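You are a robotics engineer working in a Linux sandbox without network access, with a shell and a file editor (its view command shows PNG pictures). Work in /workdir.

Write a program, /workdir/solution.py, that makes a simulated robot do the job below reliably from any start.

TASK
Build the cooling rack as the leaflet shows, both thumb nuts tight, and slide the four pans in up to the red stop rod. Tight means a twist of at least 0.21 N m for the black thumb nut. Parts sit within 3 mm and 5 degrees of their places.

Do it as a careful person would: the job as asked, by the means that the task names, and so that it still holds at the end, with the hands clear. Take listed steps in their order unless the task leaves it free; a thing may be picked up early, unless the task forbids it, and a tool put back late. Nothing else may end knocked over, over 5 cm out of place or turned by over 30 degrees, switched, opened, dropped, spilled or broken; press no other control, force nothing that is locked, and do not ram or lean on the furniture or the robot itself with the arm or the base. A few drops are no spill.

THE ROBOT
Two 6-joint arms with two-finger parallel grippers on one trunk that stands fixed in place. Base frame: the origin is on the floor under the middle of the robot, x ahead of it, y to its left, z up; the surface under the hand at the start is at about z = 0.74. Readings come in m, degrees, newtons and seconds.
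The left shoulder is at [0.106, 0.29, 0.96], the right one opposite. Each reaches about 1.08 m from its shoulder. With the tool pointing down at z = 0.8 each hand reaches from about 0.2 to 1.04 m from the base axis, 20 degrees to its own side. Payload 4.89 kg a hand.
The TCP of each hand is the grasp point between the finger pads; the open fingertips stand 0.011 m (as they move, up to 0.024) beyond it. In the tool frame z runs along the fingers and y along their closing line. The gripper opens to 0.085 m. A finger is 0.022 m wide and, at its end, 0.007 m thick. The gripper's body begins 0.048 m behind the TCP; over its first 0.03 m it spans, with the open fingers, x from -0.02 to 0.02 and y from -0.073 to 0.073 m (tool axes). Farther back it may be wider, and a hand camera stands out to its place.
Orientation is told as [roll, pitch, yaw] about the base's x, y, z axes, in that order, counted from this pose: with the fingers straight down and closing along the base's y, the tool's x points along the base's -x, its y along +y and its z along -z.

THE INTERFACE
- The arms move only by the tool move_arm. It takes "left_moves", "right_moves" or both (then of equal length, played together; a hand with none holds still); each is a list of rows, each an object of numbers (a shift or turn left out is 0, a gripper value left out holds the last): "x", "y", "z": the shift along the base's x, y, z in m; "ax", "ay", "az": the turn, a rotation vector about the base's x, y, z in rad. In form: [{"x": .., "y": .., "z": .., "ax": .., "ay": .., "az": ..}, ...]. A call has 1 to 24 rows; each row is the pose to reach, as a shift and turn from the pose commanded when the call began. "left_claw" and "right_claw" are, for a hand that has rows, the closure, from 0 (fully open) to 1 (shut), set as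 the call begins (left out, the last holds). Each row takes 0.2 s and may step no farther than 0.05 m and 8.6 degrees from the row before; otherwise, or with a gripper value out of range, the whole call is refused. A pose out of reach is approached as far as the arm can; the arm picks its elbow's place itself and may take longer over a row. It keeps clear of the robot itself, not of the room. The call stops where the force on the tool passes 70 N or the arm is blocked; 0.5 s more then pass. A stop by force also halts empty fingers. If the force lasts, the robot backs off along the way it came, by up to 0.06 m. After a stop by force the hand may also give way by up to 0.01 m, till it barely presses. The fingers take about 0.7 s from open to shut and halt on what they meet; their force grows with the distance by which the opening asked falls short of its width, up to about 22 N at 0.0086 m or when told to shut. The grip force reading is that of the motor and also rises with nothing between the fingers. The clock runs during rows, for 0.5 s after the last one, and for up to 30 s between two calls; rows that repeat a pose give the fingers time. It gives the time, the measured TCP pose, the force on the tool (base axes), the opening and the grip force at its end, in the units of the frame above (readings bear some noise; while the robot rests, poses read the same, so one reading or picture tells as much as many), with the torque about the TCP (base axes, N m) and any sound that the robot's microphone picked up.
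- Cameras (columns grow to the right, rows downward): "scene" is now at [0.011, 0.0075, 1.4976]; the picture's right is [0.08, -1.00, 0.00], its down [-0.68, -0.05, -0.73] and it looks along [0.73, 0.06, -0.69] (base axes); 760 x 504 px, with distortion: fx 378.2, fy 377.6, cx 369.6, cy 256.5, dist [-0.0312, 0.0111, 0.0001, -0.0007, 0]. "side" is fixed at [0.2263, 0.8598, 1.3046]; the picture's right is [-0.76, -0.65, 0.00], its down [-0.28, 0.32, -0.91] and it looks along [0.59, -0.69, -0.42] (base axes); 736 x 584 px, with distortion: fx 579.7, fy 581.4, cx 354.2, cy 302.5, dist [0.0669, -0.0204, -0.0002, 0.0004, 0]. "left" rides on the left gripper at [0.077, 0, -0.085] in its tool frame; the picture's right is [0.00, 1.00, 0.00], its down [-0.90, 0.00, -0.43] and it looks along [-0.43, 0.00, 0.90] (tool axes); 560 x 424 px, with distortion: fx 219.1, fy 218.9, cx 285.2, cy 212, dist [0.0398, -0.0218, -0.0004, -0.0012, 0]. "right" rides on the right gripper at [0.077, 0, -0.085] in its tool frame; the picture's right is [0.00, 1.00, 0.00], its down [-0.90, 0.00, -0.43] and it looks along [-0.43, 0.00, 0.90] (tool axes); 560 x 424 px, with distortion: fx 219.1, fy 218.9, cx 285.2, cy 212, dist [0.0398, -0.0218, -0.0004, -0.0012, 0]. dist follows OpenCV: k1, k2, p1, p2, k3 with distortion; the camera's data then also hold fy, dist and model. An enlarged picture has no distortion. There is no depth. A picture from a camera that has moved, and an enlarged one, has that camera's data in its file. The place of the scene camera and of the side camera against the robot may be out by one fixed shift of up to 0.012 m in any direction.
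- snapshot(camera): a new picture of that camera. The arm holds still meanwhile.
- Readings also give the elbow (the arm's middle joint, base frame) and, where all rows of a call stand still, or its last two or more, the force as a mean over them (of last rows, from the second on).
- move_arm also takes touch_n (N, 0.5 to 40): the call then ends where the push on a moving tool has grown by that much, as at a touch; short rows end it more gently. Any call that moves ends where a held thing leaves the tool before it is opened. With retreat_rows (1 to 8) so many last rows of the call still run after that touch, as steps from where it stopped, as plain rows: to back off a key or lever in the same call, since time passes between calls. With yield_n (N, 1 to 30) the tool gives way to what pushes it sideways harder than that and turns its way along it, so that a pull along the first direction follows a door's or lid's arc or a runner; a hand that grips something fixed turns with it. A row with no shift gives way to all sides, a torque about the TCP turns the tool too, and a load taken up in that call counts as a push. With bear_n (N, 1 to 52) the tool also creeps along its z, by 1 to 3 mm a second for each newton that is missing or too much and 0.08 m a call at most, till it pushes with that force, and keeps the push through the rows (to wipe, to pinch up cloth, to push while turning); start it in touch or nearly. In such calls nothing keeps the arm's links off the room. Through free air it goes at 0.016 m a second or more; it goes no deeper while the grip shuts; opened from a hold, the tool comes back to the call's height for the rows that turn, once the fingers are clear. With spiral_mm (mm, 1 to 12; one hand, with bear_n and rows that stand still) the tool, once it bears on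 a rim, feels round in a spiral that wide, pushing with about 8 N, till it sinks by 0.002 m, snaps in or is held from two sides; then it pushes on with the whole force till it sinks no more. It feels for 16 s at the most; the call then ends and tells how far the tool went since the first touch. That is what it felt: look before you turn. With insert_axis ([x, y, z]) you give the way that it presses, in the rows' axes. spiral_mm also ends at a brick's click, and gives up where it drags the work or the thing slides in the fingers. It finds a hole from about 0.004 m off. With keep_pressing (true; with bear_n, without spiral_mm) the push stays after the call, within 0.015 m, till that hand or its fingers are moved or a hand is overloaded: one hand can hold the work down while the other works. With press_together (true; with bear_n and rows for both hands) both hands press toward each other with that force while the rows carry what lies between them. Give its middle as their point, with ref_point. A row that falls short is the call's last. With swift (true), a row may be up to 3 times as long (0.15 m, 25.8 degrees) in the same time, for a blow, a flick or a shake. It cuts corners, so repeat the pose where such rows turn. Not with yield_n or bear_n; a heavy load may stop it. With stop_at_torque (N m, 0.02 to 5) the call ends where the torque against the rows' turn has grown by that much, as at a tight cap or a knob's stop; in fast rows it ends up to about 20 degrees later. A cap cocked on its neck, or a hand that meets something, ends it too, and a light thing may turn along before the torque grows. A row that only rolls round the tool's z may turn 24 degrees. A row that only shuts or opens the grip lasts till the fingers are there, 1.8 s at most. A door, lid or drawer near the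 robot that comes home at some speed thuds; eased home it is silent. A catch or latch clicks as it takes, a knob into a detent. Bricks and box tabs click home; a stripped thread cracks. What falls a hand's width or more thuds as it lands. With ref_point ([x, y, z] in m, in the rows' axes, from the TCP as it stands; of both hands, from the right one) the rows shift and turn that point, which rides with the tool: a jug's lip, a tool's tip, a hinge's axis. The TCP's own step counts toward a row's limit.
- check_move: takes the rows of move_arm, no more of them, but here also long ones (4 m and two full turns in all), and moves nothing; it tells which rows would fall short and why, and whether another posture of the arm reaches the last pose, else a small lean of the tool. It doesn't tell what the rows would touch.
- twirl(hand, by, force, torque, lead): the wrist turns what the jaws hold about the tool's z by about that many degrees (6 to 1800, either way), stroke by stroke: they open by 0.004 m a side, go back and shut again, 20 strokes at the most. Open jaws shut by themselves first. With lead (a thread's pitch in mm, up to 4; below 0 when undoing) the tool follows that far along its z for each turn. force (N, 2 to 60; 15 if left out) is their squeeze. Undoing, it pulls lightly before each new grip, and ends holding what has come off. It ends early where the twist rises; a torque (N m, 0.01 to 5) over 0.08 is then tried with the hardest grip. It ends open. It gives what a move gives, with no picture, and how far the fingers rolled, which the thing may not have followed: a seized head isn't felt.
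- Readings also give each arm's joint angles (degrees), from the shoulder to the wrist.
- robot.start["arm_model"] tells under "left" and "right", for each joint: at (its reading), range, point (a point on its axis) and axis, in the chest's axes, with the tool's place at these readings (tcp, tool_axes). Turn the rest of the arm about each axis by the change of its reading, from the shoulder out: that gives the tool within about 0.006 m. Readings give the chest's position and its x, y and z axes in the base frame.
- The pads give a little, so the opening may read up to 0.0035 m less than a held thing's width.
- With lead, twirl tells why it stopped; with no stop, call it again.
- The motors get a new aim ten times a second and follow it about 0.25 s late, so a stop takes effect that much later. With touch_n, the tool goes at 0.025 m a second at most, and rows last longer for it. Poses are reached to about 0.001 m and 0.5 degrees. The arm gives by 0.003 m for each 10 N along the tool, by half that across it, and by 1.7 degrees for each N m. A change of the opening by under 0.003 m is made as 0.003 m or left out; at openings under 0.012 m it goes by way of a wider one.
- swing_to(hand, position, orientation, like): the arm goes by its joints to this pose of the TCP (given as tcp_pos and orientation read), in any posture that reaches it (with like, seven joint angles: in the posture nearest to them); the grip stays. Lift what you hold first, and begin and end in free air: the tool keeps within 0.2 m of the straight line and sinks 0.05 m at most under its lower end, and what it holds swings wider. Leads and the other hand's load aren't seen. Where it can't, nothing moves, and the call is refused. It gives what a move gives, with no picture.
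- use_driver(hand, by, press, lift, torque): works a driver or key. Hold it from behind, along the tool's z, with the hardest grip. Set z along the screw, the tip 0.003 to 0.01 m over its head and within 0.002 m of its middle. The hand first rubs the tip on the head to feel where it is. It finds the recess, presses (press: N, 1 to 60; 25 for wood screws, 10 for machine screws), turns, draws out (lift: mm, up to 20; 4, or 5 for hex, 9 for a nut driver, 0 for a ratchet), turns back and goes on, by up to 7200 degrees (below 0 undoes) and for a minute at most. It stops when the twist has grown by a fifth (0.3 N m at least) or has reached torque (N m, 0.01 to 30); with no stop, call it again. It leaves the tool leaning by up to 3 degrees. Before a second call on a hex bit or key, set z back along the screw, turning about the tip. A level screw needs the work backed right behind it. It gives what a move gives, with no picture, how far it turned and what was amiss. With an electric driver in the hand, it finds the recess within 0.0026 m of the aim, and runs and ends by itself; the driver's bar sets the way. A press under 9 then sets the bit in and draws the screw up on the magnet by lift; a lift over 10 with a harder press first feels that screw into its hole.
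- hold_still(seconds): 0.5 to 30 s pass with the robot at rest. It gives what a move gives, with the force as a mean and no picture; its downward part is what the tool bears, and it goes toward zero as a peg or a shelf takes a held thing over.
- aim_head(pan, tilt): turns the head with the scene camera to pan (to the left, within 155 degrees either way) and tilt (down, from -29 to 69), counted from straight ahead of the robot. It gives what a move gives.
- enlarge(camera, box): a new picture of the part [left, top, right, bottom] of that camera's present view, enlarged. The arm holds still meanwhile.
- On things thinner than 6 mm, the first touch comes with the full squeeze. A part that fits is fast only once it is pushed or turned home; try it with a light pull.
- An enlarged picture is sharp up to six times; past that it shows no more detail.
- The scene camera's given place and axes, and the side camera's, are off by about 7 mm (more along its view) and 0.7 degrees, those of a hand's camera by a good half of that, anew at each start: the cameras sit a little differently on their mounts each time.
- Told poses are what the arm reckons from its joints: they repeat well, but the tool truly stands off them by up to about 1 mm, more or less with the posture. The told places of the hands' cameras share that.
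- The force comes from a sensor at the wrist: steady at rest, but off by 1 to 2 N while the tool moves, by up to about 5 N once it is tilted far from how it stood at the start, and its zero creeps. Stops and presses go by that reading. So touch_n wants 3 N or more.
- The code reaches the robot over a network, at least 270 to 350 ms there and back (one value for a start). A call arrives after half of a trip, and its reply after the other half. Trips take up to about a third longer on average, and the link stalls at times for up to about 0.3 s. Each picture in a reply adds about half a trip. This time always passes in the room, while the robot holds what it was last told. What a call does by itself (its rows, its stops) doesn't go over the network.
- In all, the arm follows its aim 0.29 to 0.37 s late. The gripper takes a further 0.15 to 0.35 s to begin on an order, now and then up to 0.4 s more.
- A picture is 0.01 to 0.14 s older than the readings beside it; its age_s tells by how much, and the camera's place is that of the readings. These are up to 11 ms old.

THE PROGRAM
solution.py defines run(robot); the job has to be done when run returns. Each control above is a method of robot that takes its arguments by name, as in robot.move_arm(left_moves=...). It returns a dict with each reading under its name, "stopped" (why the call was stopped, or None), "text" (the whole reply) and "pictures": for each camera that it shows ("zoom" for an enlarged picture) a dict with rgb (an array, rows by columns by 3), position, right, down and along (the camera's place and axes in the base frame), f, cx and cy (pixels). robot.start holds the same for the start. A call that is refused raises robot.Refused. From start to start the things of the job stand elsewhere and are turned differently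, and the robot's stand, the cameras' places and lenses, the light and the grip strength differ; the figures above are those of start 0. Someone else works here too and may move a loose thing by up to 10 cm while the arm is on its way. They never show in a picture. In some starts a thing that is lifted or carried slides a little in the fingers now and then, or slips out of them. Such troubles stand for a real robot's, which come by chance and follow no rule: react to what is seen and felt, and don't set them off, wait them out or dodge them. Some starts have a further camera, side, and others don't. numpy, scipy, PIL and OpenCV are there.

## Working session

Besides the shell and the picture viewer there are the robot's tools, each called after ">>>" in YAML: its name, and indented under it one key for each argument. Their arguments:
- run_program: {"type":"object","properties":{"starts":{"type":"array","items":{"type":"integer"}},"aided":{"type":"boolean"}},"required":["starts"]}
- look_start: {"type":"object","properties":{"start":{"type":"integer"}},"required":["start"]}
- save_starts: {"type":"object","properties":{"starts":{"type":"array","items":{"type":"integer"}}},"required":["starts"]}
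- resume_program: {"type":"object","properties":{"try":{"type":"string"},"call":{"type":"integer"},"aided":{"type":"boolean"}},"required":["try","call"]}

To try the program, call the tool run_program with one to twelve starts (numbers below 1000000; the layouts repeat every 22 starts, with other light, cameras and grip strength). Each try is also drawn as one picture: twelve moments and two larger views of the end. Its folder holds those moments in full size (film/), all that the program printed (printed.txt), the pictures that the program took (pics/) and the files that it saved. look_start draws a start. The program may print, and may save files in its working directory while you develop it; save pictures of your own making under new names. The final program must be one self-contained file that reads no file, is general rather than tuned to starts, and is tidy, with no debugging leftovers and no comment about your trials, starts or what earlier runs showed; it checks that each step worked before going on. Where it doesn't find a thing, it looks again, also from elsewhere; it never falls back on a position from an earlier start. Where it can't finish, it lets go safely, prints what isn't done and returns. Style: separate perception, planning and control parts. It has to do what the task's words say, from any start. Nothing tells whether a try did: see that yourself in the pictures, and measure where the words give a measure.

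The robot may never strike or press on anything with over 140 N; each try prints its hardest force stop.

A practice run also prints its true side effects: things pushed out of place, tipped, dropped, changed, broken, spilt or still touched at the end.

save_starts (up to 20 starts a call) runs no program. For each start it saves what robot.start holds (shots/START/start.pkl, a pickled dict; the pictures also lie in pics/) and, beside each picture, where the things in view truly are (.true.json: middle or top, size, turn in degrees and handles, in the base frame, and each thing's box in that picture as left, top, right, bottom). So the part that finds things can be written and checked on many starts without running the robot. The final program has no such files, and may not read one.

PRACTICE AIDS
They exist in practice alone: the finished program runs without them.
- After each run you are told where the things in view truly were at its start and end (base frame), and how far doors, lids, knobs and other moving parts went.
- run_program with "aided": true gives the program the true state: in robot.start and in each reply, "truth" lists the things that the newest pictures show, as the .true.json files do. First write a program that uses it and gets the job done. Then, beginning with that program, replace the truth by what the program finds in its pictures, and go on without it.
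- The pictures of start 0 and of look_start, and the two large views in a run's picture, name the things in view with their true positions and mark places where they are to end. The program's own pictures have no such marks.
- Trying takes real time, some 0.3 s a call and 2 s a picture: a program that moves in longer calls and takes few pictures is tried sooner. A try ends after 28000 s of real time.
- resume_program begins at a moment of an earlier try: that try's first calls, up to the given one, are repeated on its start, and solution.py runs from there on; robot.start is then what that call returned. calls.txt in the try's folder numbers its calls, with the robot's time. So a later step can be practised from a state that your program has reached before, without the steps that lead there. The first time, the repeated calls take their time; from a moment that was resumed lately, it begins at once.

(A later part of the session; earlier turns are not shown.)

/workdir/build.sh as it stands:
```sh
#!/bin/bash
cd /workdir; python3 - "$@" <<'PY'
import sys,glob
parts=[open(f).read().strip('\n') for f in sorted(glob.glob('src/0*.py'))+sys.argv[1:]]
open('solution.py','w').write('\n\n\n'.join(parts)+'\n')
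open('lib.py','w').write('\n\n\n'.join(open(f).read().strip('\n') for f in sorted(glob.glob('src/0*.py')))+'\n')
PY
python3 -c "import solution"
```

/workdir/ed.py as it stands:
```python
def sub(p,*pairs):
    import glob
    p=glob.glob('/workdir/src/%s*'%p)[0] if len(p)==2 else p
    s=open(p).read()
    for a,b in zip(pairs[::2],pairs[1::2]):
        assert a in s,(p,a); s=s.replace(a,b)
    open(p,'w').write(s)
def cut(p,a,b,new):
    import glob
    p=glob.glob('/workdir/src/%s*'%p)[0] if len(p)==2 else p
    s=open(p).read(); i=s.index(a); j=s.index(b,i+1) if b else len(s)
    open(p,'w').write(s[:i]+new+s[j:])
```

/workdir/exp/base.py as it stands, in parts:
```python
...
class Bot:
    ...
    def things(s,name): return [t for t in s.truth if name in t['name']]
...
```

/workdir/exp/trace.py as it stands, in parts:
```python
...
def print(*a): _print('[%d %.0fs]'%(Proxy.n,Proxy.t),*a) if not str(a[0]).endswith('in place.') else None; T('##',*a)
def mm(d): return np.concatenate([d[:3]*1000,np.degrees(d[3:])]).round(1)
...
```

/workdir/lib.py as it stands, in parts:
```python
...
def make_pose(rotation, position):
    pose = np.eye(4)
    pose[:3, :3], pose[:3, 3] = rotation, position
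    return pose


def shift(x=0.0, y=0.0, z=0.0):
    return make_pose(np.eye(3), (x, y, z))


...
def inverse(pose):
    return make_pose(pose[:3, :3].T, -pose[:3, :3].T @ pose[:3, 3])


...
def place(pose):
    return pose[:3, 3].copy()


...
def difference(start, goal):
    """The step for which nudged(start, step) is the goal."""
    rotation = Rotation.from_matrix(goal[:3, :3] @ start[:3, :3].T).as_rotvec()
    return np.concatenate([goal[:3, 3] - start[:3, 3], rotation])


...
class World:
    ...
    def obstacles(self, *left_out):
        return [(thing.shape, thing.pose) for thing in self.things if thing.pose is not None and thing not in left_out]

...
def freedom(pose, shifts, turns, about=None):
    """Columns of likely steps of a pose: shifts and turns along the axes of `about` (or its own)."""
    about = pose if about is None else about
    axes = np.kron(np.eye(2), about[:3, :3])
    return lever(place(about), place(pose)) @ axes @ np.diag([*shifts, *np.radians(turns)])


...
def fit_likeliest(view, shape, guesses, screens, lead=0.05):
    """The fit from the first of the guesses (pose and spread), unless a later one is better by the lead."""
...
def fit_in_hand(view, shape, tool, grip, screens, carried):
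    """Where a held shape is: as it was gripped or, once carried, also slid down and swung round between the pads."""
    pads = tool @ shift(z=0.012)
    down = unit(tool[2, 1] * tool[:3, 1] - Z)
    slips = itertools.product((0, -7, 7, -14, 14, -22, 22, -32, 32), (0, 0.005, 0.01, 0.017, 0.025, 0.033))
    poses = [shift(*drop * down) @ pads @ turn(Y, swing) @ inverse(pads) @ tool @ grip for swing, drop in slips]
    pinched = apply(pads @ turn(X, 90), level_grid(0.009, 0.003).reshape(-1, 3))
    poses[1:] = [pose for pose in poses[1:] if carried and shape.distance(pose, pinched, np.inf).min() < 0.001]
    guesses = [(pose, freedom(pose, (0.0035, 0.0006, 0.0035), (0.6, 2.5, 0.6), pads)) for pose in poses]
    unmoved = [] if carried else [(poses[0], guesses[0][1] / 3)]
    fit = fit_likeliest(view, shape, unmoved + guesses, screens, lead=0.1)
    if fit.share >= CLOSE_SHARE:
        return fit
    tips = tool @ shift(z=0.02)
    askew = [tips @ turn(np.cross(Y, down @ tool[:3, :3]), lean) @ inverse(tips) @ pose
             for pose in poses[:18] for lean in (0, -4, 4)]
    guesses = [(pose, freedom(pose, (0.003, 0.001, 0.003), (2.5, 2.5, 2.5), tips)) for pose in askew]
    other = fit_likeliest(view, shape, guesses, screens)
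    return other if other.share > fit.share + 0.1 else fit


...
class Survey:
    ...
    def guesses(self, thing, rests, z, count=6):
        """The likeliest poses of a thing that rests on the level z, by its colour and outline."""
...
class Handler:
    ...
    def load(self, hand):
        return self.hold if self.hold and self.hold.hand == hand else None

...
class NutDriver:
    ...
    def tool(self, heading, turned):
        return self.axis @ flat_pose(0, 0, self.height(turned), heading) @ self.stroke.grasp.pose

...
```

>>> run_program:
  starts: [42,43,44,45,46,47,48,49,50,51,52,53]

```text
start 42: the program ran to its end; ended at 900 s after 374 calls; force stops 0; side effects: none; picture: runs/022_start42/film.png
truly, at the start (base frame, m): side frame middle [0.889, 0.43, 0.857], turned -120.0 degrees; side frame middle [0.859, 0.378, 0.857], turned -120.0 degrees; red stop rod middle [0.771, 0.465, 0.838], turned -30.0 degrees; wooden top bar middle [0.792, -0.458, 0.754], turned 172.0 degrees; black bun pan middle [0.69, -0.201, 0.75], turned -90.0 degrees; silver bun pan middle [0.933, -0.3, 0.75], turned -92.0 degrees; black bun pan middle [0.897, 0.199, 0.75], turned 169.0 degrees; silver bun pan middle [0.692, 0.168, 0.75], turned -98.0 degrees; black thumb nut middle [0.802, -0.633, 0.747], turned 24.0 degrees; black thumb nut middle [0.795, -0.566, 0.747], turned -112.0 degrees; wooden frame holder middle [0.844, 0.422, 0.751], turned -120.0 degrees
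truly, at the end (base frame, m): side frame middle [0.86, 0.044, 0.855], turned -90.0 degrees; side frame middle [0.86, -0.144, 0.855], turned 90.0 degrees; red stop rod middle [0.933, -0.05, 0.836], turned -45.0 degrees; wooden top bar middle [0.86, -0.05, 0.959], turned -90.0 degrees; black bun pan middle [0.86, -0.049, 0.8], turned -90.0 degrees; silver bun pan middle [0.859, -0.05, 0.914], turned -90.0 degrees; black bun pan middle [0.861, -0.05, 0.876], turned -90.0 degrees; silver bun pan middle [0.861, -0.05, 0.838], turned -90.0 degrees; black thumb nut middle [0.86, 0.05, 0.96], turned 69.0 degrees; black thumb nut middle [0.86, -0.15, 0.96], turned -100.0 degrees
[187 439s] The right thumb nut is tight at 0.36 N m.
[294 702s] The left thumb nut is tight at 0.32 N m.
[374 899s] The rack is built and the four pans are in.
real 1133 cpu 42

start 43: the program ran to its end; ended at 961 s after 408 calls; force stops 0; side effects: none; picture: runs/022_start43/film.png
truly, at the start (base frame, m): side frame middle [0.932, 0.46, 0.857], turned -91.0 degrees; side frame middle [0.931, 0.4, 0.857], turned -91.0 degrees; red stop rod middle [0.811, 0.434, 0.838], turned -1.0 degrees; wooden top bar middle [0.895, -0.51, 0.754], turned -177.0 degrees; black bun pan middle [0.729, -0.305, 0.75], turned 9.0 degrees; silver bun pan middle [0.94, -0.344, 0.75], turned 101.0 degrees; black bun pan middle [0.966, 0.194, 0.75], turned -10.0 degrees; silver bun pan middle [0.69, 0.096, 0.75], turned -94.0 degrees; black thumb nut middle [0.916, -0.598, 0.747], turned 25.0 degrees; black thumb nut middle [0.829, -0.592, 0.747], turned -163.0 degrees; blue rack base middle [0.87, -0.05, 0.75], turned -90.0 degrees; wooden frame holder middle [0.896, 0.432, 0.751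], turned -91.0 degrees
truly, at the end (base frame, m): side frame middle [0.86, 0.044, 0.855], turned -90.0 degrees; side frame middle [0.86, -0.144, 0.855], turned 90.0 degrees; red stop rod middle [0.933, -0.05, 0.836], turned -13.0 degrees; wooden top bar middle [0.86, -0.051, 0.959], turned -89.0 degrees; black bun pan middle [0.86, -0.049, 0.8], turned 90.0 degrees; silver bun pan middle [0.86, -0.049, 0.914], turned 90.0 degrees; black bun pan middle [0.861, -0.049, 0.876], turned -90.0 degrees; silver bun pan middle [0.86, -0.049, 0.838], turned -90.0 degrees; black thumb nut middle [0.86, 0.05, 0.96], turned 53.0 degrees; black thumb nut middle [0.86, -0.15, 0.96], turned -153.0 degrees
[196 451s] The right thumb nut is tight at 0.35 N m.
[300 704s] The left thumb nut is tight at 0.34 N m.
[408 960s] The rack is built and the four pans are in.
real 1220 cpu 48

start 44: the program ran to its end; ended at 950 s after 410 calls; force stops 0; side effects: none; picture: runs/022_start44/film.png
truly, at the start (base frame, m): side frame middle [0.91, 0.541, 0.857], turned -113.0 degrees; side frame middle [0.886, 0.485, 0.857], turned -113.0 degrees; red stop rod middle [0.788, 0.561, 0.838], turned -23.0 degrees; wooden top bar middle [0.796, -0.344, 0.754], turned -2.0 degrees; black bun pan middle [0.697, -0.132, 0.75], turned -84.0 degrees; silver bun pan middle [0.859, -0.212, 0.75], turned -94.0 degrees; black bun pan middle [0.936, 0.291, 0.75], turned -87.0 degrees; silver bun pan middle [0.74, 0.315, 0.75], turned -95.0 degrees; black thumb nut middle [0.887, -0.474, 0.747], turned 11.0 degrees; black thumb nut middle [0.791, -0.414, 0.747], turned 110.0 degrees; wooden frame holder middle [0.866, 0.528, 0.751], turned -113.0 degrees
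truly, at the end (base frame, m): side frame middle [0.86, 0.144, 0.855], turned -90.0 degrees; side frame middle [0.86, -0.044, 0.855], turned 90.0 degrees; red stop rod middle [0.933, 0.05, 0.837], turned -44.0 degrees; wooden top bar middle [0.86, 0.05, 0.959], turned 90.0 degrees; black bun pan middle [0.861, 0.05, 0.8], turned -90.0 degrees; silver bun pan middle [0.862, 0.049, 0.838], turned -90.0 degrees; black bun pan middle [0.862, 0.05, 0.876], turned -90.0 degrees; silver bun pan middle [0.862, 0.05, 0.914], turned -90.0 degrees; black thumb nut middle [0.86, 0.15, 0.96], turned 37.0 degrees; black thumb nut middle [0.86, -0.05, 0.96], turned 124.0 degrees
[258 592s] The right thumb nut is tight at 0.33 N m.
[339 773s] The left thumb nut is tight at 0.35 N m.
[410 949s] The rack is built and the four pans are in.
real 1241 cpu 46

start 45: the program ran to its end; ended at 943 s after 424 calls; force stops 0; side effects: none; picture: runs/022_start45/film.png
truly, at the start (base frame, m): side frame middle [0.854, 0.327, 0.857], turned -92.0 degrees; side frame middle [0.852, 0.267, 0.857], turned -92.0 degrees; red stop rod middle [0.733, 0.303, 0.838], turned -2.0 degrees; wooden top bar middle [0.879, -0.644, 0.754], turned 21.0 degrees; black bun pan middle [0.695, -0.318, 0.75], turned -95.0 degrees; silver bun pan middle [0.944, -0.419, 0.75], turned -115.0 degrees; black bun pan middle [0.968, 0.121, 0.75], turned -14.0 degrees; silver bun pan middle [0.691, 0.113, 0.75], turned -96.0 degrees; black thumb nut middle [0.808, -0.389, 0.747], turned 84.0 degrees; black thumb nut middle [0.764, -0.501, 0.747], turned 162.0 degrees; wooden frame holder middle [0.818, 0.299, 0.751], turned -92.0 degrees
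truly, at the end (base frame, m): side frame middle [0.86, -0.056, 0.855], turned -90.0 degrees; side frame middle [0.86, -0.244, 0.855], turned 90.0 degrees; red stop rod middle [0.933, -0.15, 0.837], turned -44.0 degrees; wooden top bar middle [0.86, -0.151, 0.959], turned 90.0 degrees; black bun pan middle [0.862, -0.151, 0.8], turned -90.0 degrees; silver bun pan middle [0.862, -0.151, 0.838], turned -90.0 degrees; black bun pan middle [0.861, -0.15, 0.876], turned -90.0 degrees; silver bun pan middle [0.862, -0.15, 0.914], turned -90.0 degrees; black thumb nut middle [0.86, -0.25, 0.96], turned 170.0 degrees; black thumb nut middle [0.86, -0.05, 0.96], turned 172.0 degrees
[209 470s] The right thumb nut is tight at 0.39 N m.
[337 736s] The left thumb nut is tight at 0.39 N m.
[424 942s] The rack is built and the four pans are in.
real 1228 cpu 46

start 46: the program ran to its end; ended at 938 s after 394 calls; force stops 0; side effects: none; picture: runs/022_start46/film.png
truly, at the start (base frame, m): side frame middle [0.902, 0.512, 0.857], turned -65.0 degrees; side frame middle [0.928, 0.458, 0.857], turned -65.0 degrees; red stop rod middle [0.806, 0.435, 0.838], turned 25.0 degrees; wooden top bar middle [0.912, -0.475, 0.754], turned -12.0 degrees; black bun pan middle [0.695, -0.211, 0.75], turned 97.0 degrees; silver bun pan middle [0.912, -0.247, 0.75], turned -168.0 degrees; black bun pan middle [0.996, 0.236, 0.75], turned 175.0 degrees; silver bun pan middle [0.729, 0.247, 0.75], turned -76.0 degrees; black thumb nut middle [0.903, -0.555, 0.747], turned 148.0 degrees; black thumb nut middle [0.656, -0.416, 0.747], turned -179.0 degrees; wooden frame holder middle [0.883, 0.471, 0.751], turned -65.0 degrees
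truly, at the end (base frame, m): side frame middle [0.86, 0.094, 0.855], turned -90.0 degrees; side frame middle [0.86, -0.094, 0.855], turned 90.0 degrees; red stop rod middle [0.933, 0.0, 0.836], turned 15.0 degrees; wooden top bar middle [0.86, 0.0, 0.959], turned 91.0 degrees; black bun pan middle [0.862, -0.001, 0.8], turned 90.0 degrees; silver bun pan middle [0.861, 0.0, 0.914], turned 90.0 degrees; black bun pan middle [0.861, -0.001, 0.876], turned 89.0 degrees; silver bun pan middle [0.861, -0.001, 0.838], turned -90.0 degrees; black thumb nut middle [0.86, 0.1, 0.96], turned 18.0 degrees; black thumb nut middle [0.86, -0.1, 0.96], turned -167.0 degrees
[191 450s] The right thumb nut is tight at 0.38 N m.
[203 479s] Trying again: the nut slipped out of the fingers.
[279 656s] The left thumb nut is tight at 0.37 N m.
[291 685s] Trying again: the pan slipped out of the fingers.
[394 937s] The rack is built and the four pans are in.
real 1150 cpu 52

start 47: the program ran to its end; ended at 891 s after 365 calls; force stops 0; side effects: none; picture: runs/022_start47/film.png
truly, at the start (base frame, m): side frame middle [0.927, 0.473, 0.857], turned -94.0 degrees; side frame middle [0.923, 0.413, 0.857], turned -94.0 degrees; red stop rod middle [0.805, 0.451, 0.838], turned -4.0 degrees; wooden top bar middle [0.774, -0.315, 0.754], turned 90.0 degrees; black bun pan middle [0.681, -0.183, 0.75], turned -90.0 degrees; silver bun pan middle [0.901, -0.248, 0.75], turned -103.0 degrees; black bun pan middle [0.906, 0.243, 0.75], turned -97.0 degrees; silver bun pan middle [0.711, 0.261, 0.75], turned -107.0 degrees; black thumb nut middle [0.65, -0.333, 0.747], turned 126.0 degrees; black thumb nut middle [0.718, -0.466, 0.747], turned 75.0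 degrees; wooden frame holder middle [0.89, 0.446, 0.751], turned -94.0 degrees
truly, at the end (base frame, m): side frame middle [0.86, 0.094, 0.855], turned -90.0 degrees; side frame middle [0.86, -0.094, 0.855], turned 90.0 degrees; red stop rod middle [0.933, 0.0, 0.836], turned -13.0 degrees; wooden top bar middle [0.859, 0.0, 0.959], turned -90.0 degrees; black bun pan middle [0.86, 0.001, 0.8], turned -90.0 degrees; silver bun pan middle [0.861, -0.001, 0.838], turned -90.0 degrees; black bun pan middle [0.861, 0.001, 0.876], turned -90.0 degrees; silver bun pan middle [0.86, 0.001, 0.914], turned 90.0 degrees; black thumb nut middle [0.86, -0.1, 0.96], turned 121.0 degrees; black thumb nut middle [0.86, 0.1, 0.96], turned 104.0 degrees
[202 493s] The right thumb nut is tight at 0.36 N m.
[284 682s] The left thumb nut is tight at 0.30 N m.
[365 890s] The rack is built and the four pans are in.
real 1124 cpu 51

start 48: the program ran to its end; ended at 949 s after 394 calls; force stops 0; side effects: none; picture: runs/022_start48/film.png
truly, at the start (base frame, m): side frame middle [0.927, 0.402, 0.857], turned -100.0 degrees; side frame middle [0.917, 0.343, 0.857], turned -100.0 degrees; red stop rod middle [0.804, 0.394, 0.838], turned -10.0 degrees; wooden top bar middle [0.718, -0.653, 0.754], turned -165.0 degrees; black bun pan middle [0.701, -0.399, 0.75], turned -97.0 degrees; silver bun pan middle [0.908, -0.414, 0.75], turned -27.0 degrees; black bun pan middle [0.933, 0.163, 0.75], turned -100.0 degrees; silver bun pan middle [0.69, 0.124, 0.75], turned -93.0 degrees; black thumb nut middle [0.724, -0.565, 0.747], turned 63.0 degrees; black thumb nut middle [0.919, -0.639, 0.747], turned 135.0 degrees; blue rack base middle [0.87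, -0.1, 0.75], turned -90.0 degrees
truly, at the end (base frame, m): side frame middle [0.86, -0.006, 0.855], turned -90.0 degrees; side frame middle [0.86, -0.194, 0.855], turned 90.0 degrees; red stop rod middle [0.933, -0.1, 0.836], turned -9.0 degrees; wooden top bar middle [0.86, -0.1, 0.959], turned -89.0 degrees; black bun pan middle [0.862, -0.101, 0.876], turned -90.0 degrees; silver bun pan middle [0.861, -0.099, 0.914], turned -90.0 degrees; black bun pan middle [0.86, -0.1, 0.8], turned -90.0 degrees; silver bun pan middle [0.862, -0.101, 0.838], turned -90.0 degrees; black thumb nut middle [0.86, -0.2, 0.96], turned 76.0 degrees; black thumb nut middle [0.86, 0.0, 0.96], turned 171.0 degrees
[186 457s] The right thumb nut is tight at 0.34 N m.
[198 485s] Trying again: the nut slipped out of the fingers.
[313 750s] The left thumb nut is tight at 0.34 N m.
[394 948s] The rack is built and the four pans are in.
real 1240 cpu 48

start 49: the program ran to its end; ended at 915 s after 393 calls; force stops 0; side effects: none; picture: runs/022_start49/film.png
truly, at the start (base frame, m): side frame middle [0.942, 0.426, 0.857], turned -87.0 degrees; side frame middle [0.946, 0.366, 0.857], turned -87.0 degrees; red stop rod middle [0.824, 0.391, 0.838], turned 3.0 degrees; wooden top bar middle [0.735, -0.437, 0.754], turned -177.0 degrees; black bun pan middle [0.687, -0.304, 0.75], turned -90.0 degrees; silver bun pan middle [0.896, -0.326, 0.75], turned -2.0 degrees; black bun pan middle [1.024, 0.185, 0.75], turned 163.0 degrees; silver bun pan middle [0.704, 0.192, 0.75], turned -99.0 degrees; black thumb nut middle [0.953, -0.468, 0.747], turned -159.0 degrees; black thumb nut middle [0.712, -0.515, 0.747], turned -26.0 degrees; wooden frame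 holder middle [0.909, 0.395, 0.751], turned -87.0 degrees
truly, at the end (base frame, m): side frame middle [0.86, 0.044, 0.855], turned -90.0 degrees; side frame middle [0.86, -0.144, 0.855], turned 90.0 degrees; red stop rod middle [0.933, -0.05, 0.836], turned 5.0 degrees; wooden top bar middle [0.859, -0.049, 0.959], turned -90.0 degrees; black bun pan middle [0.86, -0.05, 0.8], turned -90.0 degrees; silver bun pan middle [0.861, -0.05, 0.914], turned -90.0 degrees; black bun pan middle [0.86, -0.05, 0.876], turned 90.0 degrees; silver bun pan middle [0.861, -0.051, 0.838], turned -90.0 degrees; black thumb nut middle [0.86, -0.15, 0.96], turned -148.0 degrees; black thumb nut middle [0.86, 0.05, 0.96], turned 1.0 degrees
[186 441s] The right thumb nut is tight at 0.37 N m.
[309 710s] The left thumb nut is tight at 0.36 N m.
[393 914s] The rack is built and the four pans are in.
real 1151 cpu 45

start 50: the program ran to its end; ended at 875 s after 375 calls; force stops 0; side effects: none; picture: runs/022_start50/film.png
truly, at the start (base frame, m): side frame middle [0.878, 0.516, 0.857], turned -93.0 degrees; side frame middle [0.875, 0.456, 0.857], turned -93.0 degrees; red stop rod middle [0.756, 0.493, 0.838], turned -3.0 degrees; wooden top bar middle [0.796, -0.362, 0.754], turned -176.0 degrees; black bun pan middle [0.706, -0.198, 0.75], turned 88.0 degrees; silver bun pan middle [0.879, -0.192, 0.75], turned -88.0 degrees; black bun pan middle [0.939, 0.335, 0.75], turned 176.0 degrees; silver bun pan middle [0.701, 0.303, 0.75], turned -96.0 degrees; black thumb nut middle [0.86, -0.438, 0.747], turned 170.0 degrees; black thumb nut middle [0.69, -0.449, 0.747], turned -49.0 degrees; wooden frame holder middle [0.841, 0.488, 0.751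], turned -93.0 degrees; blue rack base middle [0.87, 0.05, 0.75], turned -90.0 degrees
truly, at the end (base frame, m): side frame middle [0.86, 0.144, 0.855], turned -90.0 degrees; side frame middle [0.86, -0.044, 0.855], turned 90.0 degrees; red stop rod middle [0.933, 0.05, 0.836], turned -28.0 degrees; wooden top bar middle [0.86, 0.05, 0.959], turned -90.0 degrees; black bun pan middle [0.861, 0.05, 0.8], turned 90.0 degrees; silver bun pan middle [0.861, 0.05, 0.838], turned -90.0 degrees; black bun pan middle [0.861, 0.049, 0.876], turned -90.0 degrees; silver bun pan middle [0.861, 0.051, 0.914], turned 90.0 degrees; black thumb nut middle [0.86, -0.05, 0.96], turned -179.0 degrees; black thumb nut middle [0.86, 0.15, 0.96], turned 11.0 degrees
[217 502s] The right thumb nut is tight at 0.37 N m.
[294 677s] The left thumb nut is tight at 0.36 N m.
[375 874s] The rack is built and the four pans are in.
real 1133 cpu 44

start 51: the program ran to its end; ended at 994 s after 430 calls; force stops 0; side effects: none; picture: runs/022_start51/film.png
truly, at the start (base frame, m): side frame middle [0.853, 0.429, 0.857], turned -87.0 degrees; side frame middle [0.857, 0.369, 0.857], turned -87.0 degrees; red stop rod middle [0.735, 0.394, 0.838], turned 3.0 degrees; wooden top bar middle [0.879, -0.46, 0.754], turned -173.0 degrees; black bun pan middle [0.697, -0.254, 0.75], turned -94.0 degrees; silver bun pan middle [0.92, -0.304, 0.75], turned -82.0 degrees; black bun pan middle [1.015, 0.214, 0.75], turned -18.0 degrees; silver bun pan middle [0.688, 0.147, 0.75], turned -78.0 degrees; black thumb nut middle [0.942, -0.553, 0.747], turned 123.0 degrees; black thumb nut middle [0.745, -0.544, 0.747], turned 80.0 degrees; blue rack base middle [0.87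, -0.05, 0.75], turned -90.0 degrees
truly, at the end (base frame, m): side frame middle [0.86, 0.044, 0.855], turned -90.0 degrees; side frame middle [0.86, -0.144, 0.855], turned 90.0 degrees; red stop rod middle [0.933, -0.05, 0.836], turned -13.0 degrees; wooden top bar middle [0.859, -0.049, 0.959], turned -90.0 degrees; black bun pan middle [0.862, -0.05, 0.8], turned -90.0 degrees; silver bun pan middle [0.861, -0.05, 0.914], turned -90.0 degrees; black bun pan middle [0.861, -0.05, 0.876], turned -90.0 degrees; silver bun pan middle [0.861, -0.049, 0.838], turned -90.0 degrees; black thumb nut middle [0.86, -0.15, 0.96], turned 133.0 degrees; black thumb nut middle [0.86, 0.05, 0.96], turned 118.0 degrees
[235 532s] The right thumb nut is tight at 0.37 N m.
[341 780s] The left thumb nut is tight at 0.30 N m.
[430 993s] The rack is built and the four pans are in.
real 1293 cpu 58

start 52: the program ran to its end; ended at 913 s after 377 calls; force stops 0; side effects: none; picture: runs/022_start52/film.png
truly, at the start (base frame, m): side frame middle [0.833, 0.399, 0.857], turned -90.0 degrees; side frame middle [0.834, 0.339, 0.857], turned -90.0 degrees; red stop rod middle [0.714, 0.369, 0.838], turned 0.0 degrees; wooden top bar middle [0.733, -0.464, 0.754], turned 171.0 degrees; black bun pan middle [0.708, -0.292, 0.75], turned -93.0 degrees; silver bun pan middle [0.869, -0.297, 0.75], turned -83.0 degrees; black bun pan middle [0.905, 0.203, 0.75], turned -88.0 degrees; silver bun pan middle [0.7, 0.199, 0.75], turned -89.0 degrees; black thumb nut middle [0.908, -0.459, 0.747], turned -71.0 degrees; black thumb nut middle [0.742, -0.574, 0.747], turned 19.0 degrees; wooden frame holder middle [0.799, 0.37, 0.751], turned -90.0 degrees
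truly, at the end (base frame, m): side frame middle [0.86, 0.044, 0.855], turned -90.0 degrees; side frame middle [0.86, -0.144, 0.855], turned 90.0 degrees; red stop rod middle [0.933, -0.05, 0.837], turned -29.0 degrees; wooden top bar middle [0.86, -0.049, 0.959], turned -90.0 degrees; black bun pan middle [0.861, -0.049, 0.8], turned -90.0 degrees; silver bun pan middle [0.86, -0.049, 0.914], turned -90.0 degrees; black bun pan middle [0.861, -0.049, 0.876], turned -90.0 degrees; silver bun pan middle [0.862, -0.051, 0.838], turned -90.0 degrees; black thumb nut middle [0.86, -0.15, 0.96], turned -59.0 degrees; black thumb nut middle [0.86, 0.05, 0.96], turned 62.0 degrees
[194 462s] The right thumb nut is tight at 0.35 N m.
[297 711s] The left thumb nut is tight at 0.33 N m.
[377 912s] The rack is built and the four pans are in.
real 1138 cpu 49

start 53: the program ran to its end; ended at 1033 s after 436 calls; force stops 0; side effects: none; picture: runs/022_start53/film.png
truly, at the start (base frame, m): side frame middle [0.906, 0.371, 0.857], turned -109.0 degrees; side frame middle [0.886, 0.314, 0.857], turned -109.0 degrees; red stop rod middle [0.783, 0.382, 0.838], turned -19.0 degrees; wooden top bar middle [0.781, -0.622, 0.754], turned -176.0 degrees; black bun pan middle [0.727, -0.295, 0.75], turned -91.0 degrees; silver bun pan middle [0.915, -0.342, 0.75], turned -11.0 degrees; black bun pan middle [0.98, 0.166, 0.75], turned -7.0 degrees; silver bun pan middle [0.748, 0.125, 0.75], turned -88.0 degrees; black thumb nut middle [0.852, -0.549, 0.747], turned -120.0 degrees; black thumb nut middle [0.933, -0.496, 0.747], turned -3.0 degrees; wooden frame holder middle [0.863, 0.355, 0.751], turned -109.0 degrees
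truly, at the end (base frame, m): side frame middle [0.91, -0.006, 0.855], turned -91.0 degrees; side frame middle [0.91, -0.194, 0.855], turned 90.0 degrees; red stop rod middle [0.983, -0.1, 0.836], turned -44.0 degrees; wooden top bar middle [0.909, -0.1, 0.959], turned -90.0 degrees; black bun pan middle [0.911, -0.1, 0.8], turned -90.0 degrees; silver bun pan middle [0.911, -0.101, 0.838], turned -90.0 degrees; black bun pan middle [0.912, -0.101, 0.876], turned -90.0 degrees; silver bun pan middle [0.911, -0.101, 0.914], turned -90.0 degrees; black thumb nut middle [0.91, 0.0, 0.96], turned -105.0 degrees; black thumb nut middle [0.91, -0.2, 0.96], turned 0.0 degrees
[213 517s] The right thumb nut is tight at 0.31 N m.
[338 801s] The left thumb nut is tight at 0.36 N m.
[367 868s] Trying again: the pan slipped out of the fingers.
[436 1032s] The rack is built and the four pans are in.
real 1342 cpu 47
```

```bash
cd /workdir; for r in runs/022*; do echo -n "${r: -2} "; grep -h "press_home" $r/trace.txt | sed -E "s/.*press_home \('(.)[a-z]*', (np\.)?(.)[a-z]*_?, 'h=([-0-9.]+)'.*/\1\3\4/" | tr '\n' ' '; echo -n " | "; grep -h pull_tight $r/trace.txt | sed -E "s/.*\((0\.[0-9]{2})[0-9]*, (np.float64\()?([0-9]+).*/\1@\3/" | tr '\n' ' '; echo; done; ls pics | head -50; ls runs/011_start0/pics | head -40
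```

```text
42 fT-0.0 fT-0.6 rT-0.9 bT-0.2 nT6.5 nT6.5  | 0.35@2176 0.32@2172 
43 fT-0.9 fT-0.7 rF12.3 rF11.7 rT-3.0 bT0.7 nT7.2 nT6.7  | 0.35@2180 0.34@2177 
44 fT-0.7 fT-1.1 rT-1.7 bT-0.7 nT6.3 nT6.4  | 0.04@1794 0.05@2070 0.33@2232 0.35@2194 
45 fT-0.9 fT-0.9 rF13.3 rT-1.9 bT-0.6 nT6.2 nT6.5  | 0.22@2188 0.38@2198 0.12@2221 0.39@2259 
46 fT-1.7 fT-1.0 rT-1.1 bT-0.6 nT6.2 nT6.5  | 0.37@2188 0.36@2181 
47 fF14.2 fT-0.8 fT-0.8 rF12.8 rF12.7 rT-2.2 bT-0.4 nT6.4 nT6.3  | 0.36@2180 0.30@2197 
48 fT-0.8 fT-0.7 rT-0.4 bT-0.3 nT6.4 nT6.9  | 0.34@2175 0.33@2201 
49 fT-1.3 fT-0.6 rT-1.4 bT-0.2 nT6.5 nT6.6  | 0.37@2177 0.23@2180 0.36@2202 
50 fT-0.3 fT-0.5 rT-1.5 bT-0.4 nT6.3 nT6.5  | 0.36@2226 0.35@2177 
51 fT-1.4 fT-0.9 rF11.8 rF11.1 rF11.3 rF11.3 rF11.2 rF11.5 rT-3.5 bT-0.8 nT6.0 nT6.3  | 0.26@2199 0.36@2206 0.30@2246 
52 fF13.0 fF13.0 fT-1.6 fT-0.4 rT-0.7 bT-0.4 nT6.4 nT6.2  | 0.35@2177 0.32@2179 
53 fT-1.3 fT-0.8 rT-1.9 bT-0.7 nT5.6 nT6.2  | 0.31@2209 0.36@2175 
a.png
b.png
c.png
fits.pkl
g0.png
g1.png
leaf00.png
leaf01.png
leaf02.png
leaf03.png
leaf04.png
leaf05.png
leaf06.png
leaf07.png
leaf08.png
leaf09.png
leaf10.png
leaf11.png
leaf12.png
leaf13.png
leaf14.png
leaf15.png
leaf16.png
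leaf17.png
leaf18.png
leaf19.png
leaf20.png
leaf21.png
leafs.png
sheet0.png
sheet1.png
wide00.png
wide01.png
wide02.png
wide03.png
wide04.png
wide05.png
wide06.png
wide07.png
wide08.png
wide09.png
wide10.png
wide11.png
wide12.png
wide13.png
wide14.png
wide15.png
wide16.png
wide17.png
wide18.png
000_left.json
000_left.png
000_right.json
000_right.png
000_scene.json
000_scene.png
000_side.json
000_side.png
002_scene.json
002_scene.png
003_zoom.json
003_zoom.png
004_zoom.json
004_zoom.png
005_zoom.json
005_zoom.png
006_zoom.json
006_zoom.png
007_zoom.json
007_zoom.png
```

View /workdir/runs/022_start53/film.png

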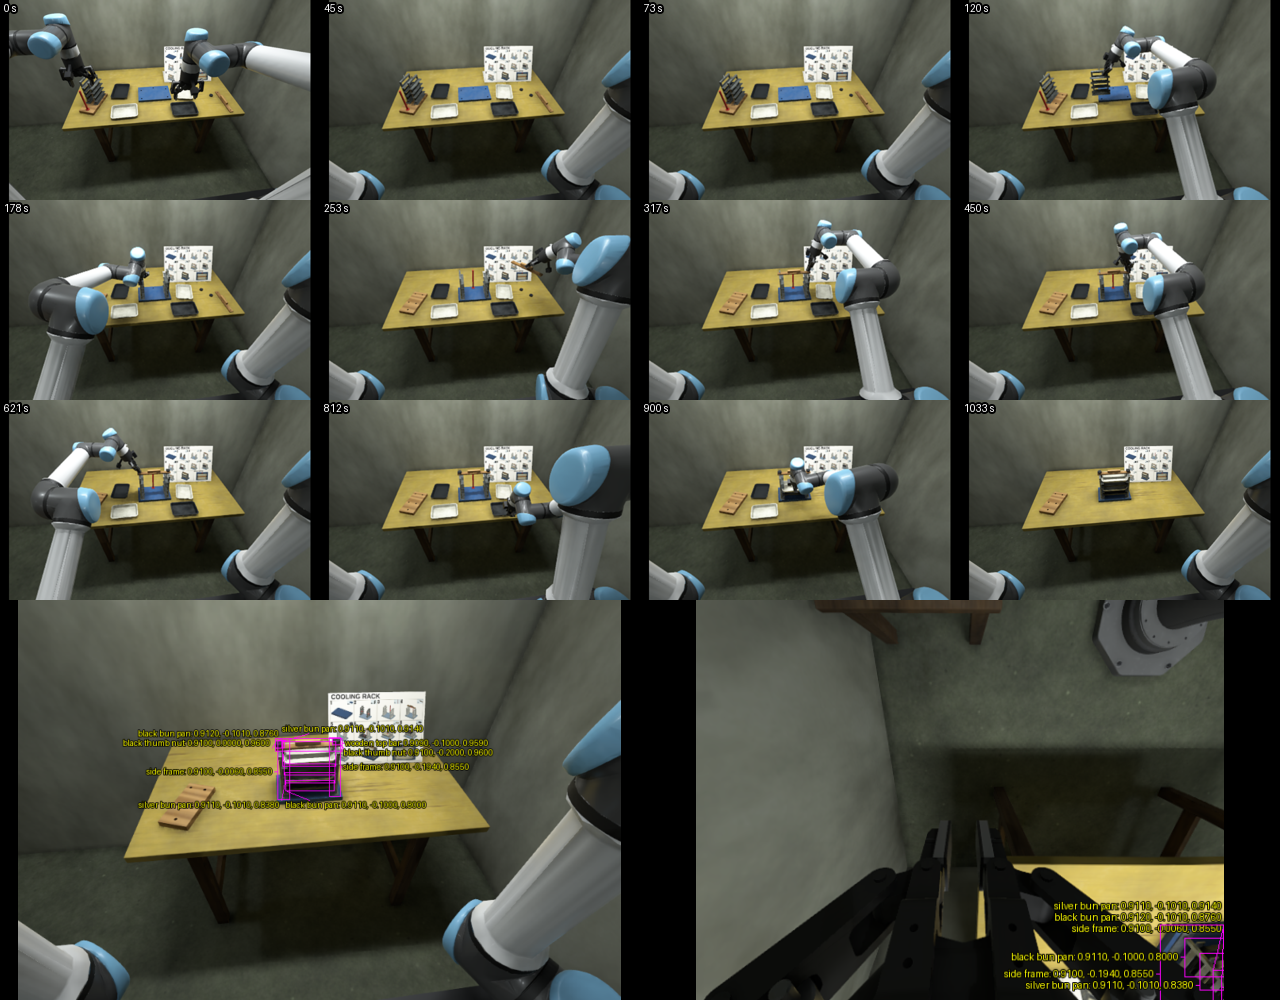

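View /workdir/pics/leaf00.png

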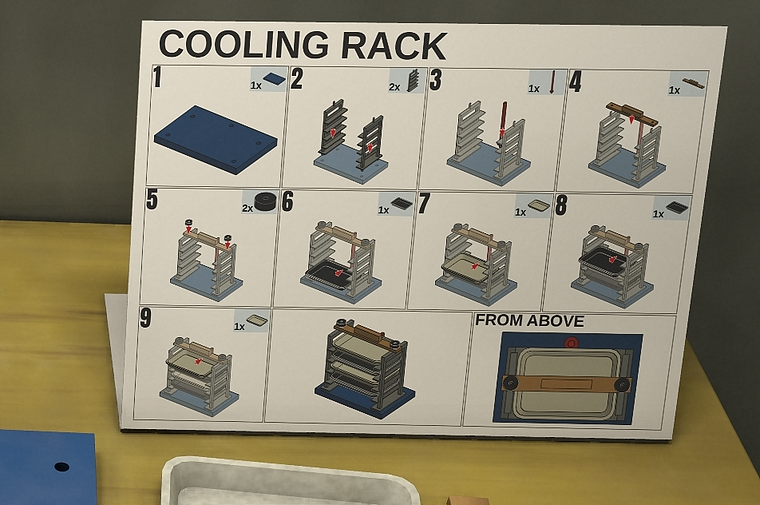

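```bash
cd /workdir; for s in 51 43; do awk '/===== stop rod/,/===== top bar/' runs/022_start$s/trace.txt | grep -E 'regard|locate|rack_in|misfit|press_home' | sed -E "s/array//g; s/,//g; s/ +/ /g" | cut -c1-150 | (head -9; echo ..); done
```

```text
[79 200s] locate ('rod' ([ 1.1 -0.1 -0.5 0.1 0.1 -0. ])) 0.94/143
[82 205s] regard ('rod' 'toolframe' ([ 0.3 -0.3 -0.1 0.1 -0.3 -0.1]) ([-0.1 -0. 0.3]) '0.99') 0.94/90
[86 216s] regard ('rod' 'toolframe' ([ 0.4 -0.3 1.8 -0. -0.2 -0. ]) ([-0.1 -0. 0.3]) '0.99') 0.93/90
[86 216s] rack_in [-1. 0.4 0.5 0. -0.1 -0. ] 0.74/605 0.74/604
[89 224s] press_home ('rod' np.False_ 'h=11.8') 
[91 226s] regard ('rod' 'toolframe' ([ 0. -0. 0.3 -0. 0. 0. ]) ([-0.1 -0. 0.3]) '0.44') 0.43/96 0.44/123 0.43/131 0.39/85 0.37/87 0.38/101 0.41/79 0.4
[91 226s] rack_in [-1.1 0.4 0.6 0. -0. -0. ] 0.74/607 0.75/607
[94 236s] press_home ('rod' np.False_ 'h=11.1') 
[96 237s] regard ('rod' 'toolframe' ([-0.1 -0. 0.1 0. 0.1 -0. ]) ([-0.1 -0. 0.3]) '0.45') 0.43/117 0.45/124 0.45/128 0.36/85 0.33/76 0.38/77 0.34/100 
..
[79 192s] locate ('rod' ([ 0.6 -1.9 -0.7 0. -0. 0. ])) 0.93/144
[82 198s] regard ('rod' 'toolframe' ([ 0.2 -0.1 0.1 0.1 -0. -0.1]) ([-0.1 -0. 0.3]) '0.99') 0.98/89
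[86 209s] regard ('rod' 'toolframe' ([ 0.4 -0. 1.3 0.1 -0.2 -0.1]) ([-0.1 -0. 0.3]) '0.99') 0.93/89
[86 209s] rack_in [-1. -0.7 -0.1 0.1 -0.1 -0.1] 0.72/619 0.72/618
[89 217s] press_home ('rod' np.False_ 'h=12.3') 
[91 219s] regard ('rod' 'toolframe' ([ 0.2 -0. 0.3 0. -0.1 -0. ]) ([-0.1 -0. 0.3]) '0.98') 0.92/89
[91 219s] rack_in [-1.2 -0.3 -0.2 0.1 -0.1 -0.1] 0.69/618 0.70/618
[94 226s] press_home ('rod' np.False_ 'h=11.7') 
[96 228s] regard ('rod' 'toolframe' ([ 0. 0.2 -0. -0.2 -0. 0.2]) ([-0.1 -0. 0.3]) '0.98') 0.93/89
..
```

```bash
cd /workdir && cp lib.py lib_old.py && python - <<'E'
from ed import *
sub('03','''    unmoved = [] if carried else [(poses[0], guesses[0][1] / 3)]
    fit = fit_likeliest(view, shape, unmoved + guesses, screens, lead=0.1)
''','''    plumb = make_pose(np.column_stack([np.cross(tool[:3, 1], down), tool[:3, 1], down]), place(pads))
    usual = freedom(poses[0], (0.0003, 0.0006, 0.0035), (0.6, 2.5, 0.6), plumb) if carried else guesses[0][1] / 3
    fit = fit_likeliest(view, shape, [(poses[0], usual), *guesses], screens, lead=0.1)
''')
E
./build.sh exp/trace.py
cat > t23.py <<'E'
from dev import *
import re,sys,lib_old
for r in sorted(glob.glob('runs/'+sys.argv[1])):
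    L=open(r+'/trace.txt').read().split('\n'); out=[]; fresh=False
    for i,l in enumerate(L[:-1]):
        if 'locate' in l: fresh=True
        m=re.match(r"\[(\d+) .*regard \('(\w+)'",l)
        if m and m[2] in sys.argv[2:] and 'rack_in' in L[i+1] and fresh:
            fresh=False
            v,w,s=load(r[5:],int(m[1])); h=s['hold']; p=w.things[h[1]]
            b=np.array(eval(re.findall(r"array\((\[[^]]*\])",l)[1]))/1000
            T=v.told@inverse(s['brackets'][h[0]][0]); g=shift(*b)@h[2]; o=m[2][0]
            for F in (lib_old.fit_in_hand,fit_in_hand):
                f=F(v,p.shape,T,g,w.obstacles(p),True); o+=' %s/%.2f'%(','.join('%.1f'%x for x in mm(difference(T@g,f.pose))[:3]),f.share)
            nxt=[x for x in L[i:i+12] if 'press_home' in x]
            out.append(o+(' MISS' if nxt and 'False' in nxt[0] else ''))
    print(r[-2:],' | '.join(out),flush=True)
E
python t23.py '022*' rod frame; python t23.py '022*' nut bar
```

```text
42 f -0.6,-0.4,0.1/0.85 -0.5,-0.4,-0.4/0.85 | f -0.3,-0.5,-0.3/0.87 -0.3,-0.5,-0.2/0.87 | r 1.2,0.3,-30.5/0.94 1.2,0.3,-30.5/0.94
43 f -0.1,-0.3,0.2/0.88 -0.0,-0.3,-0.1/0.88 | f -0.1,-0.6,-0.6/0.82 -0.1,-0.6,-0.2/0.83 | r 0.9,-0.3,-1.1/0.97 1.1,-0.3,-1.3/0.92 MISS
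44 f 0.0,-0.3,-0.4/0.87 -0.1,-0.3,0.4/0.83 | f -0.1,-0.5,-1.0/0.81 -0.0,-0.4,-0.5/0.79 | r 1.0,-0.2,-1.4/0.93 1.2,-0.2,-1.6/0.93
45 f -0.3,-0.2,0.3/0.87 -0.4,-0.3,-0.0/0.88 | f -5.0,-0.9,-2.7/0.85 -5.0,-0.9,-3.0/0.85 | r -0.1,0.2,-0.2/0.94 -0.1,0.2,-0.2/0.94 MISS
46 f -0.4,0.1,-0.2/0.88 -0.4,0.1,-0.1/0.88 | f 0.1,-0.9,-0.8/0.85 0.1,-0.8,-0.2/0.84 | r 1.0,0.2,-1.3/0.94 1.2,0.2,-1.5/0.93
47 f -0.6,-0.1,0.1/0.89 -0.5,-0.1,-0.4/0.90 MISS | f -14.0,-0.1,-5.7/0.88 -13.9,-0.2,-6.0/0.87 | r 0.8,-0.2,-0.9/0.98 0.9,-0.2,-1.0/0.98 MISS
48 f -0.3,-0.7,-0.7/0.84 -0.3,-0.8,-0.5/0.85 | f -0.2,-0.3,-0.5/0.90 -0.1,-0.3,-0.3/0.89 | r -2.0,-0.2,-19.1/0.99 -2.0,-0.2,-19.1/0.99
49 f -0.3,-0.2,-1.1/0.85 -0.3,-0.3,-0.6/0.85 | f 0.3,-0.7,-0.6/0.88 0.3,-0.6,-0.0/0.88 | r 0.3,-1.4,-0.4/0.94 0.4,-1.4,-0.5/0.94
50 f -0.2,-0.9,-0.2/0.90 -0.2,-0.9,-0.4/0.91 | f -0.3,-0.4,-0.6/0.86 -0.2,-0.4,-0.1/0.81 | r 0.2,0.2,-0.3/0.94 0.3,0.2,-0.3/0.94
51 f -0.6,-0.5,-0.7/0.84 -0.6,-0.5,-0.6/0.83 | f 0.1,-0.5,-0.7/0.74 0.1,-0.5,-0.2/0.72 | r 1.4,-0.3,-1.5/0.93 1.6,-0.3,-1.7/0.93 MISS
52 f -0.5,-0.1,0.1/0.86 -0.5,-0.0,-0.3/0.87 MISS | f -0.2,-0.5,-0.8/0.85 -0.2,-0.4,-0.3/0.85 | r -0.3,-0.1,0.2/0.96 -0.4,-0.1,0.3/0.96
53 f -0.7,-0.1,0.0/0.87 -0.7,-0.1,-0.2/0.88 | f 0.2,-0.6,-0.5/0.84 -0.2,-0.5,-0.3/0.83 | r 0.8,-0.0,-0.6/0.97 0.6,0.0,-0.5/0.97
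42 b -0.2,0.4,-0.5/0.93 -0.2,0.3,-0.1/0.99 | n 0.4,0.1,-0.3/0.97 0.1,0.0,-0.1/0.97 | n 0.7,0.4,-0.4/0.97 0.2,0.2,-0.1/0.97
43 b -0.2,0.0,0.2/1.00 -0.2,-0.0,0.3/1.00 | n 0.2,0.0,-0.1/0.96 0.1,-0.0,-0.1/0.96 | n 0.4,0.2,-0.3/0.95 0.1,0.1,-0.1/0.94
44 b 0.1,0.2,-0.3/0.90 0.1,0.2,-0.2/0.93 | n 0.2,0.1,-0.2/0.99 0.1,0.0,-0.1/0.97 | n 0.3,0.2,-0.1/0.97 0.1,0.0,0.0/0.97
45 b -0.2,-0.4,0.1/0.95 -0.2,-0.4,-0.1/0.95 | n -0.1,0.2,-0.1/1.00 -0.1,0.1,-0.1/1.00 | n 0.4,0.1,-0.3/0.99 0.1,0.0,-0.1/0.99
46 b 0.3,-0.2,-0.3/0.93 0.3,-0.2,-0.3/0.93 | n 0.3,0.0,-0.2/0.99 0.1,0.0,-0.1/0.99 | n -0.2,-0.2,0.0/1.00 -0.0,-0.1,-0.1/1.00
47 b 0.0,-0.4,0.0/0.96 0.0,-0.4,-0.0/0.96 | n 0.2,0.0,-0.2/1.00 0.1,0.0,-0.1/1.00 | n 0.5,0.3,-0.3/1.00 0.1,0.1,-0.1/1.00
48 b 0.3,-0.2,-0.3/0.93 0.3,-0.2,-0.3/0.93 | n 0.3,-0.1,-0.2/0.97 0.1,-0.0,-0.1/0.97 | n -1.8,-1.1,1.5/0.93 0.6,0.3,-0.4/0.92
49 b 0.3,-0.3,-0.5/0.96 0.3,-0.3,-0.5/0.96 | n 0.4,0.1,-0.3/0.99 0.2,-0.0,-0.2/0.99 | n 0.4,0.1,-0.2/0.95 0.1,-0.0,-0.1/0.96
50 b 0.1,-0.2,-0.3/0.96 0.1,-0.2,-0.3/0.95 | n 0.1,0.0,-0.1/0.95 0.0,-0.0,-0.1/0.95 | n 0.2,0.1,-0.1/1.00 0.1,0.0,-0.0/1.00
51 b 0.3,-0.4,-0.5/0.97 0.3,-0.4,-0.6/0.97 | n 0.6,0.1,-0.4/1.00 0.3,0.0,-0.2/1.00 | n 0.1,-0.0,-0.2/0.99 0.1,-0.0,-0.2/0.99
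52 b -0.0,0.0,0.2/0.97 0.0,-0.1,0.3/0.96 | n 0.2,0.1,-0.3/0.99 0.1,0.0,-0.2/0.99 | n 0.3,0.2,-0.2/0.96 0.1,0.1,-0.1/0.96
53 b 0.2,-0.3,-0.2/0.93 0.2,-0.3,-0.3/0.93 | n 0.4,-0.0,-0.3/1.00 0.2,-0.0,-0.2/1.00 | n 0.2,0.1,-0.1/0.96 0.1,0.0,-0.0/0.96
```

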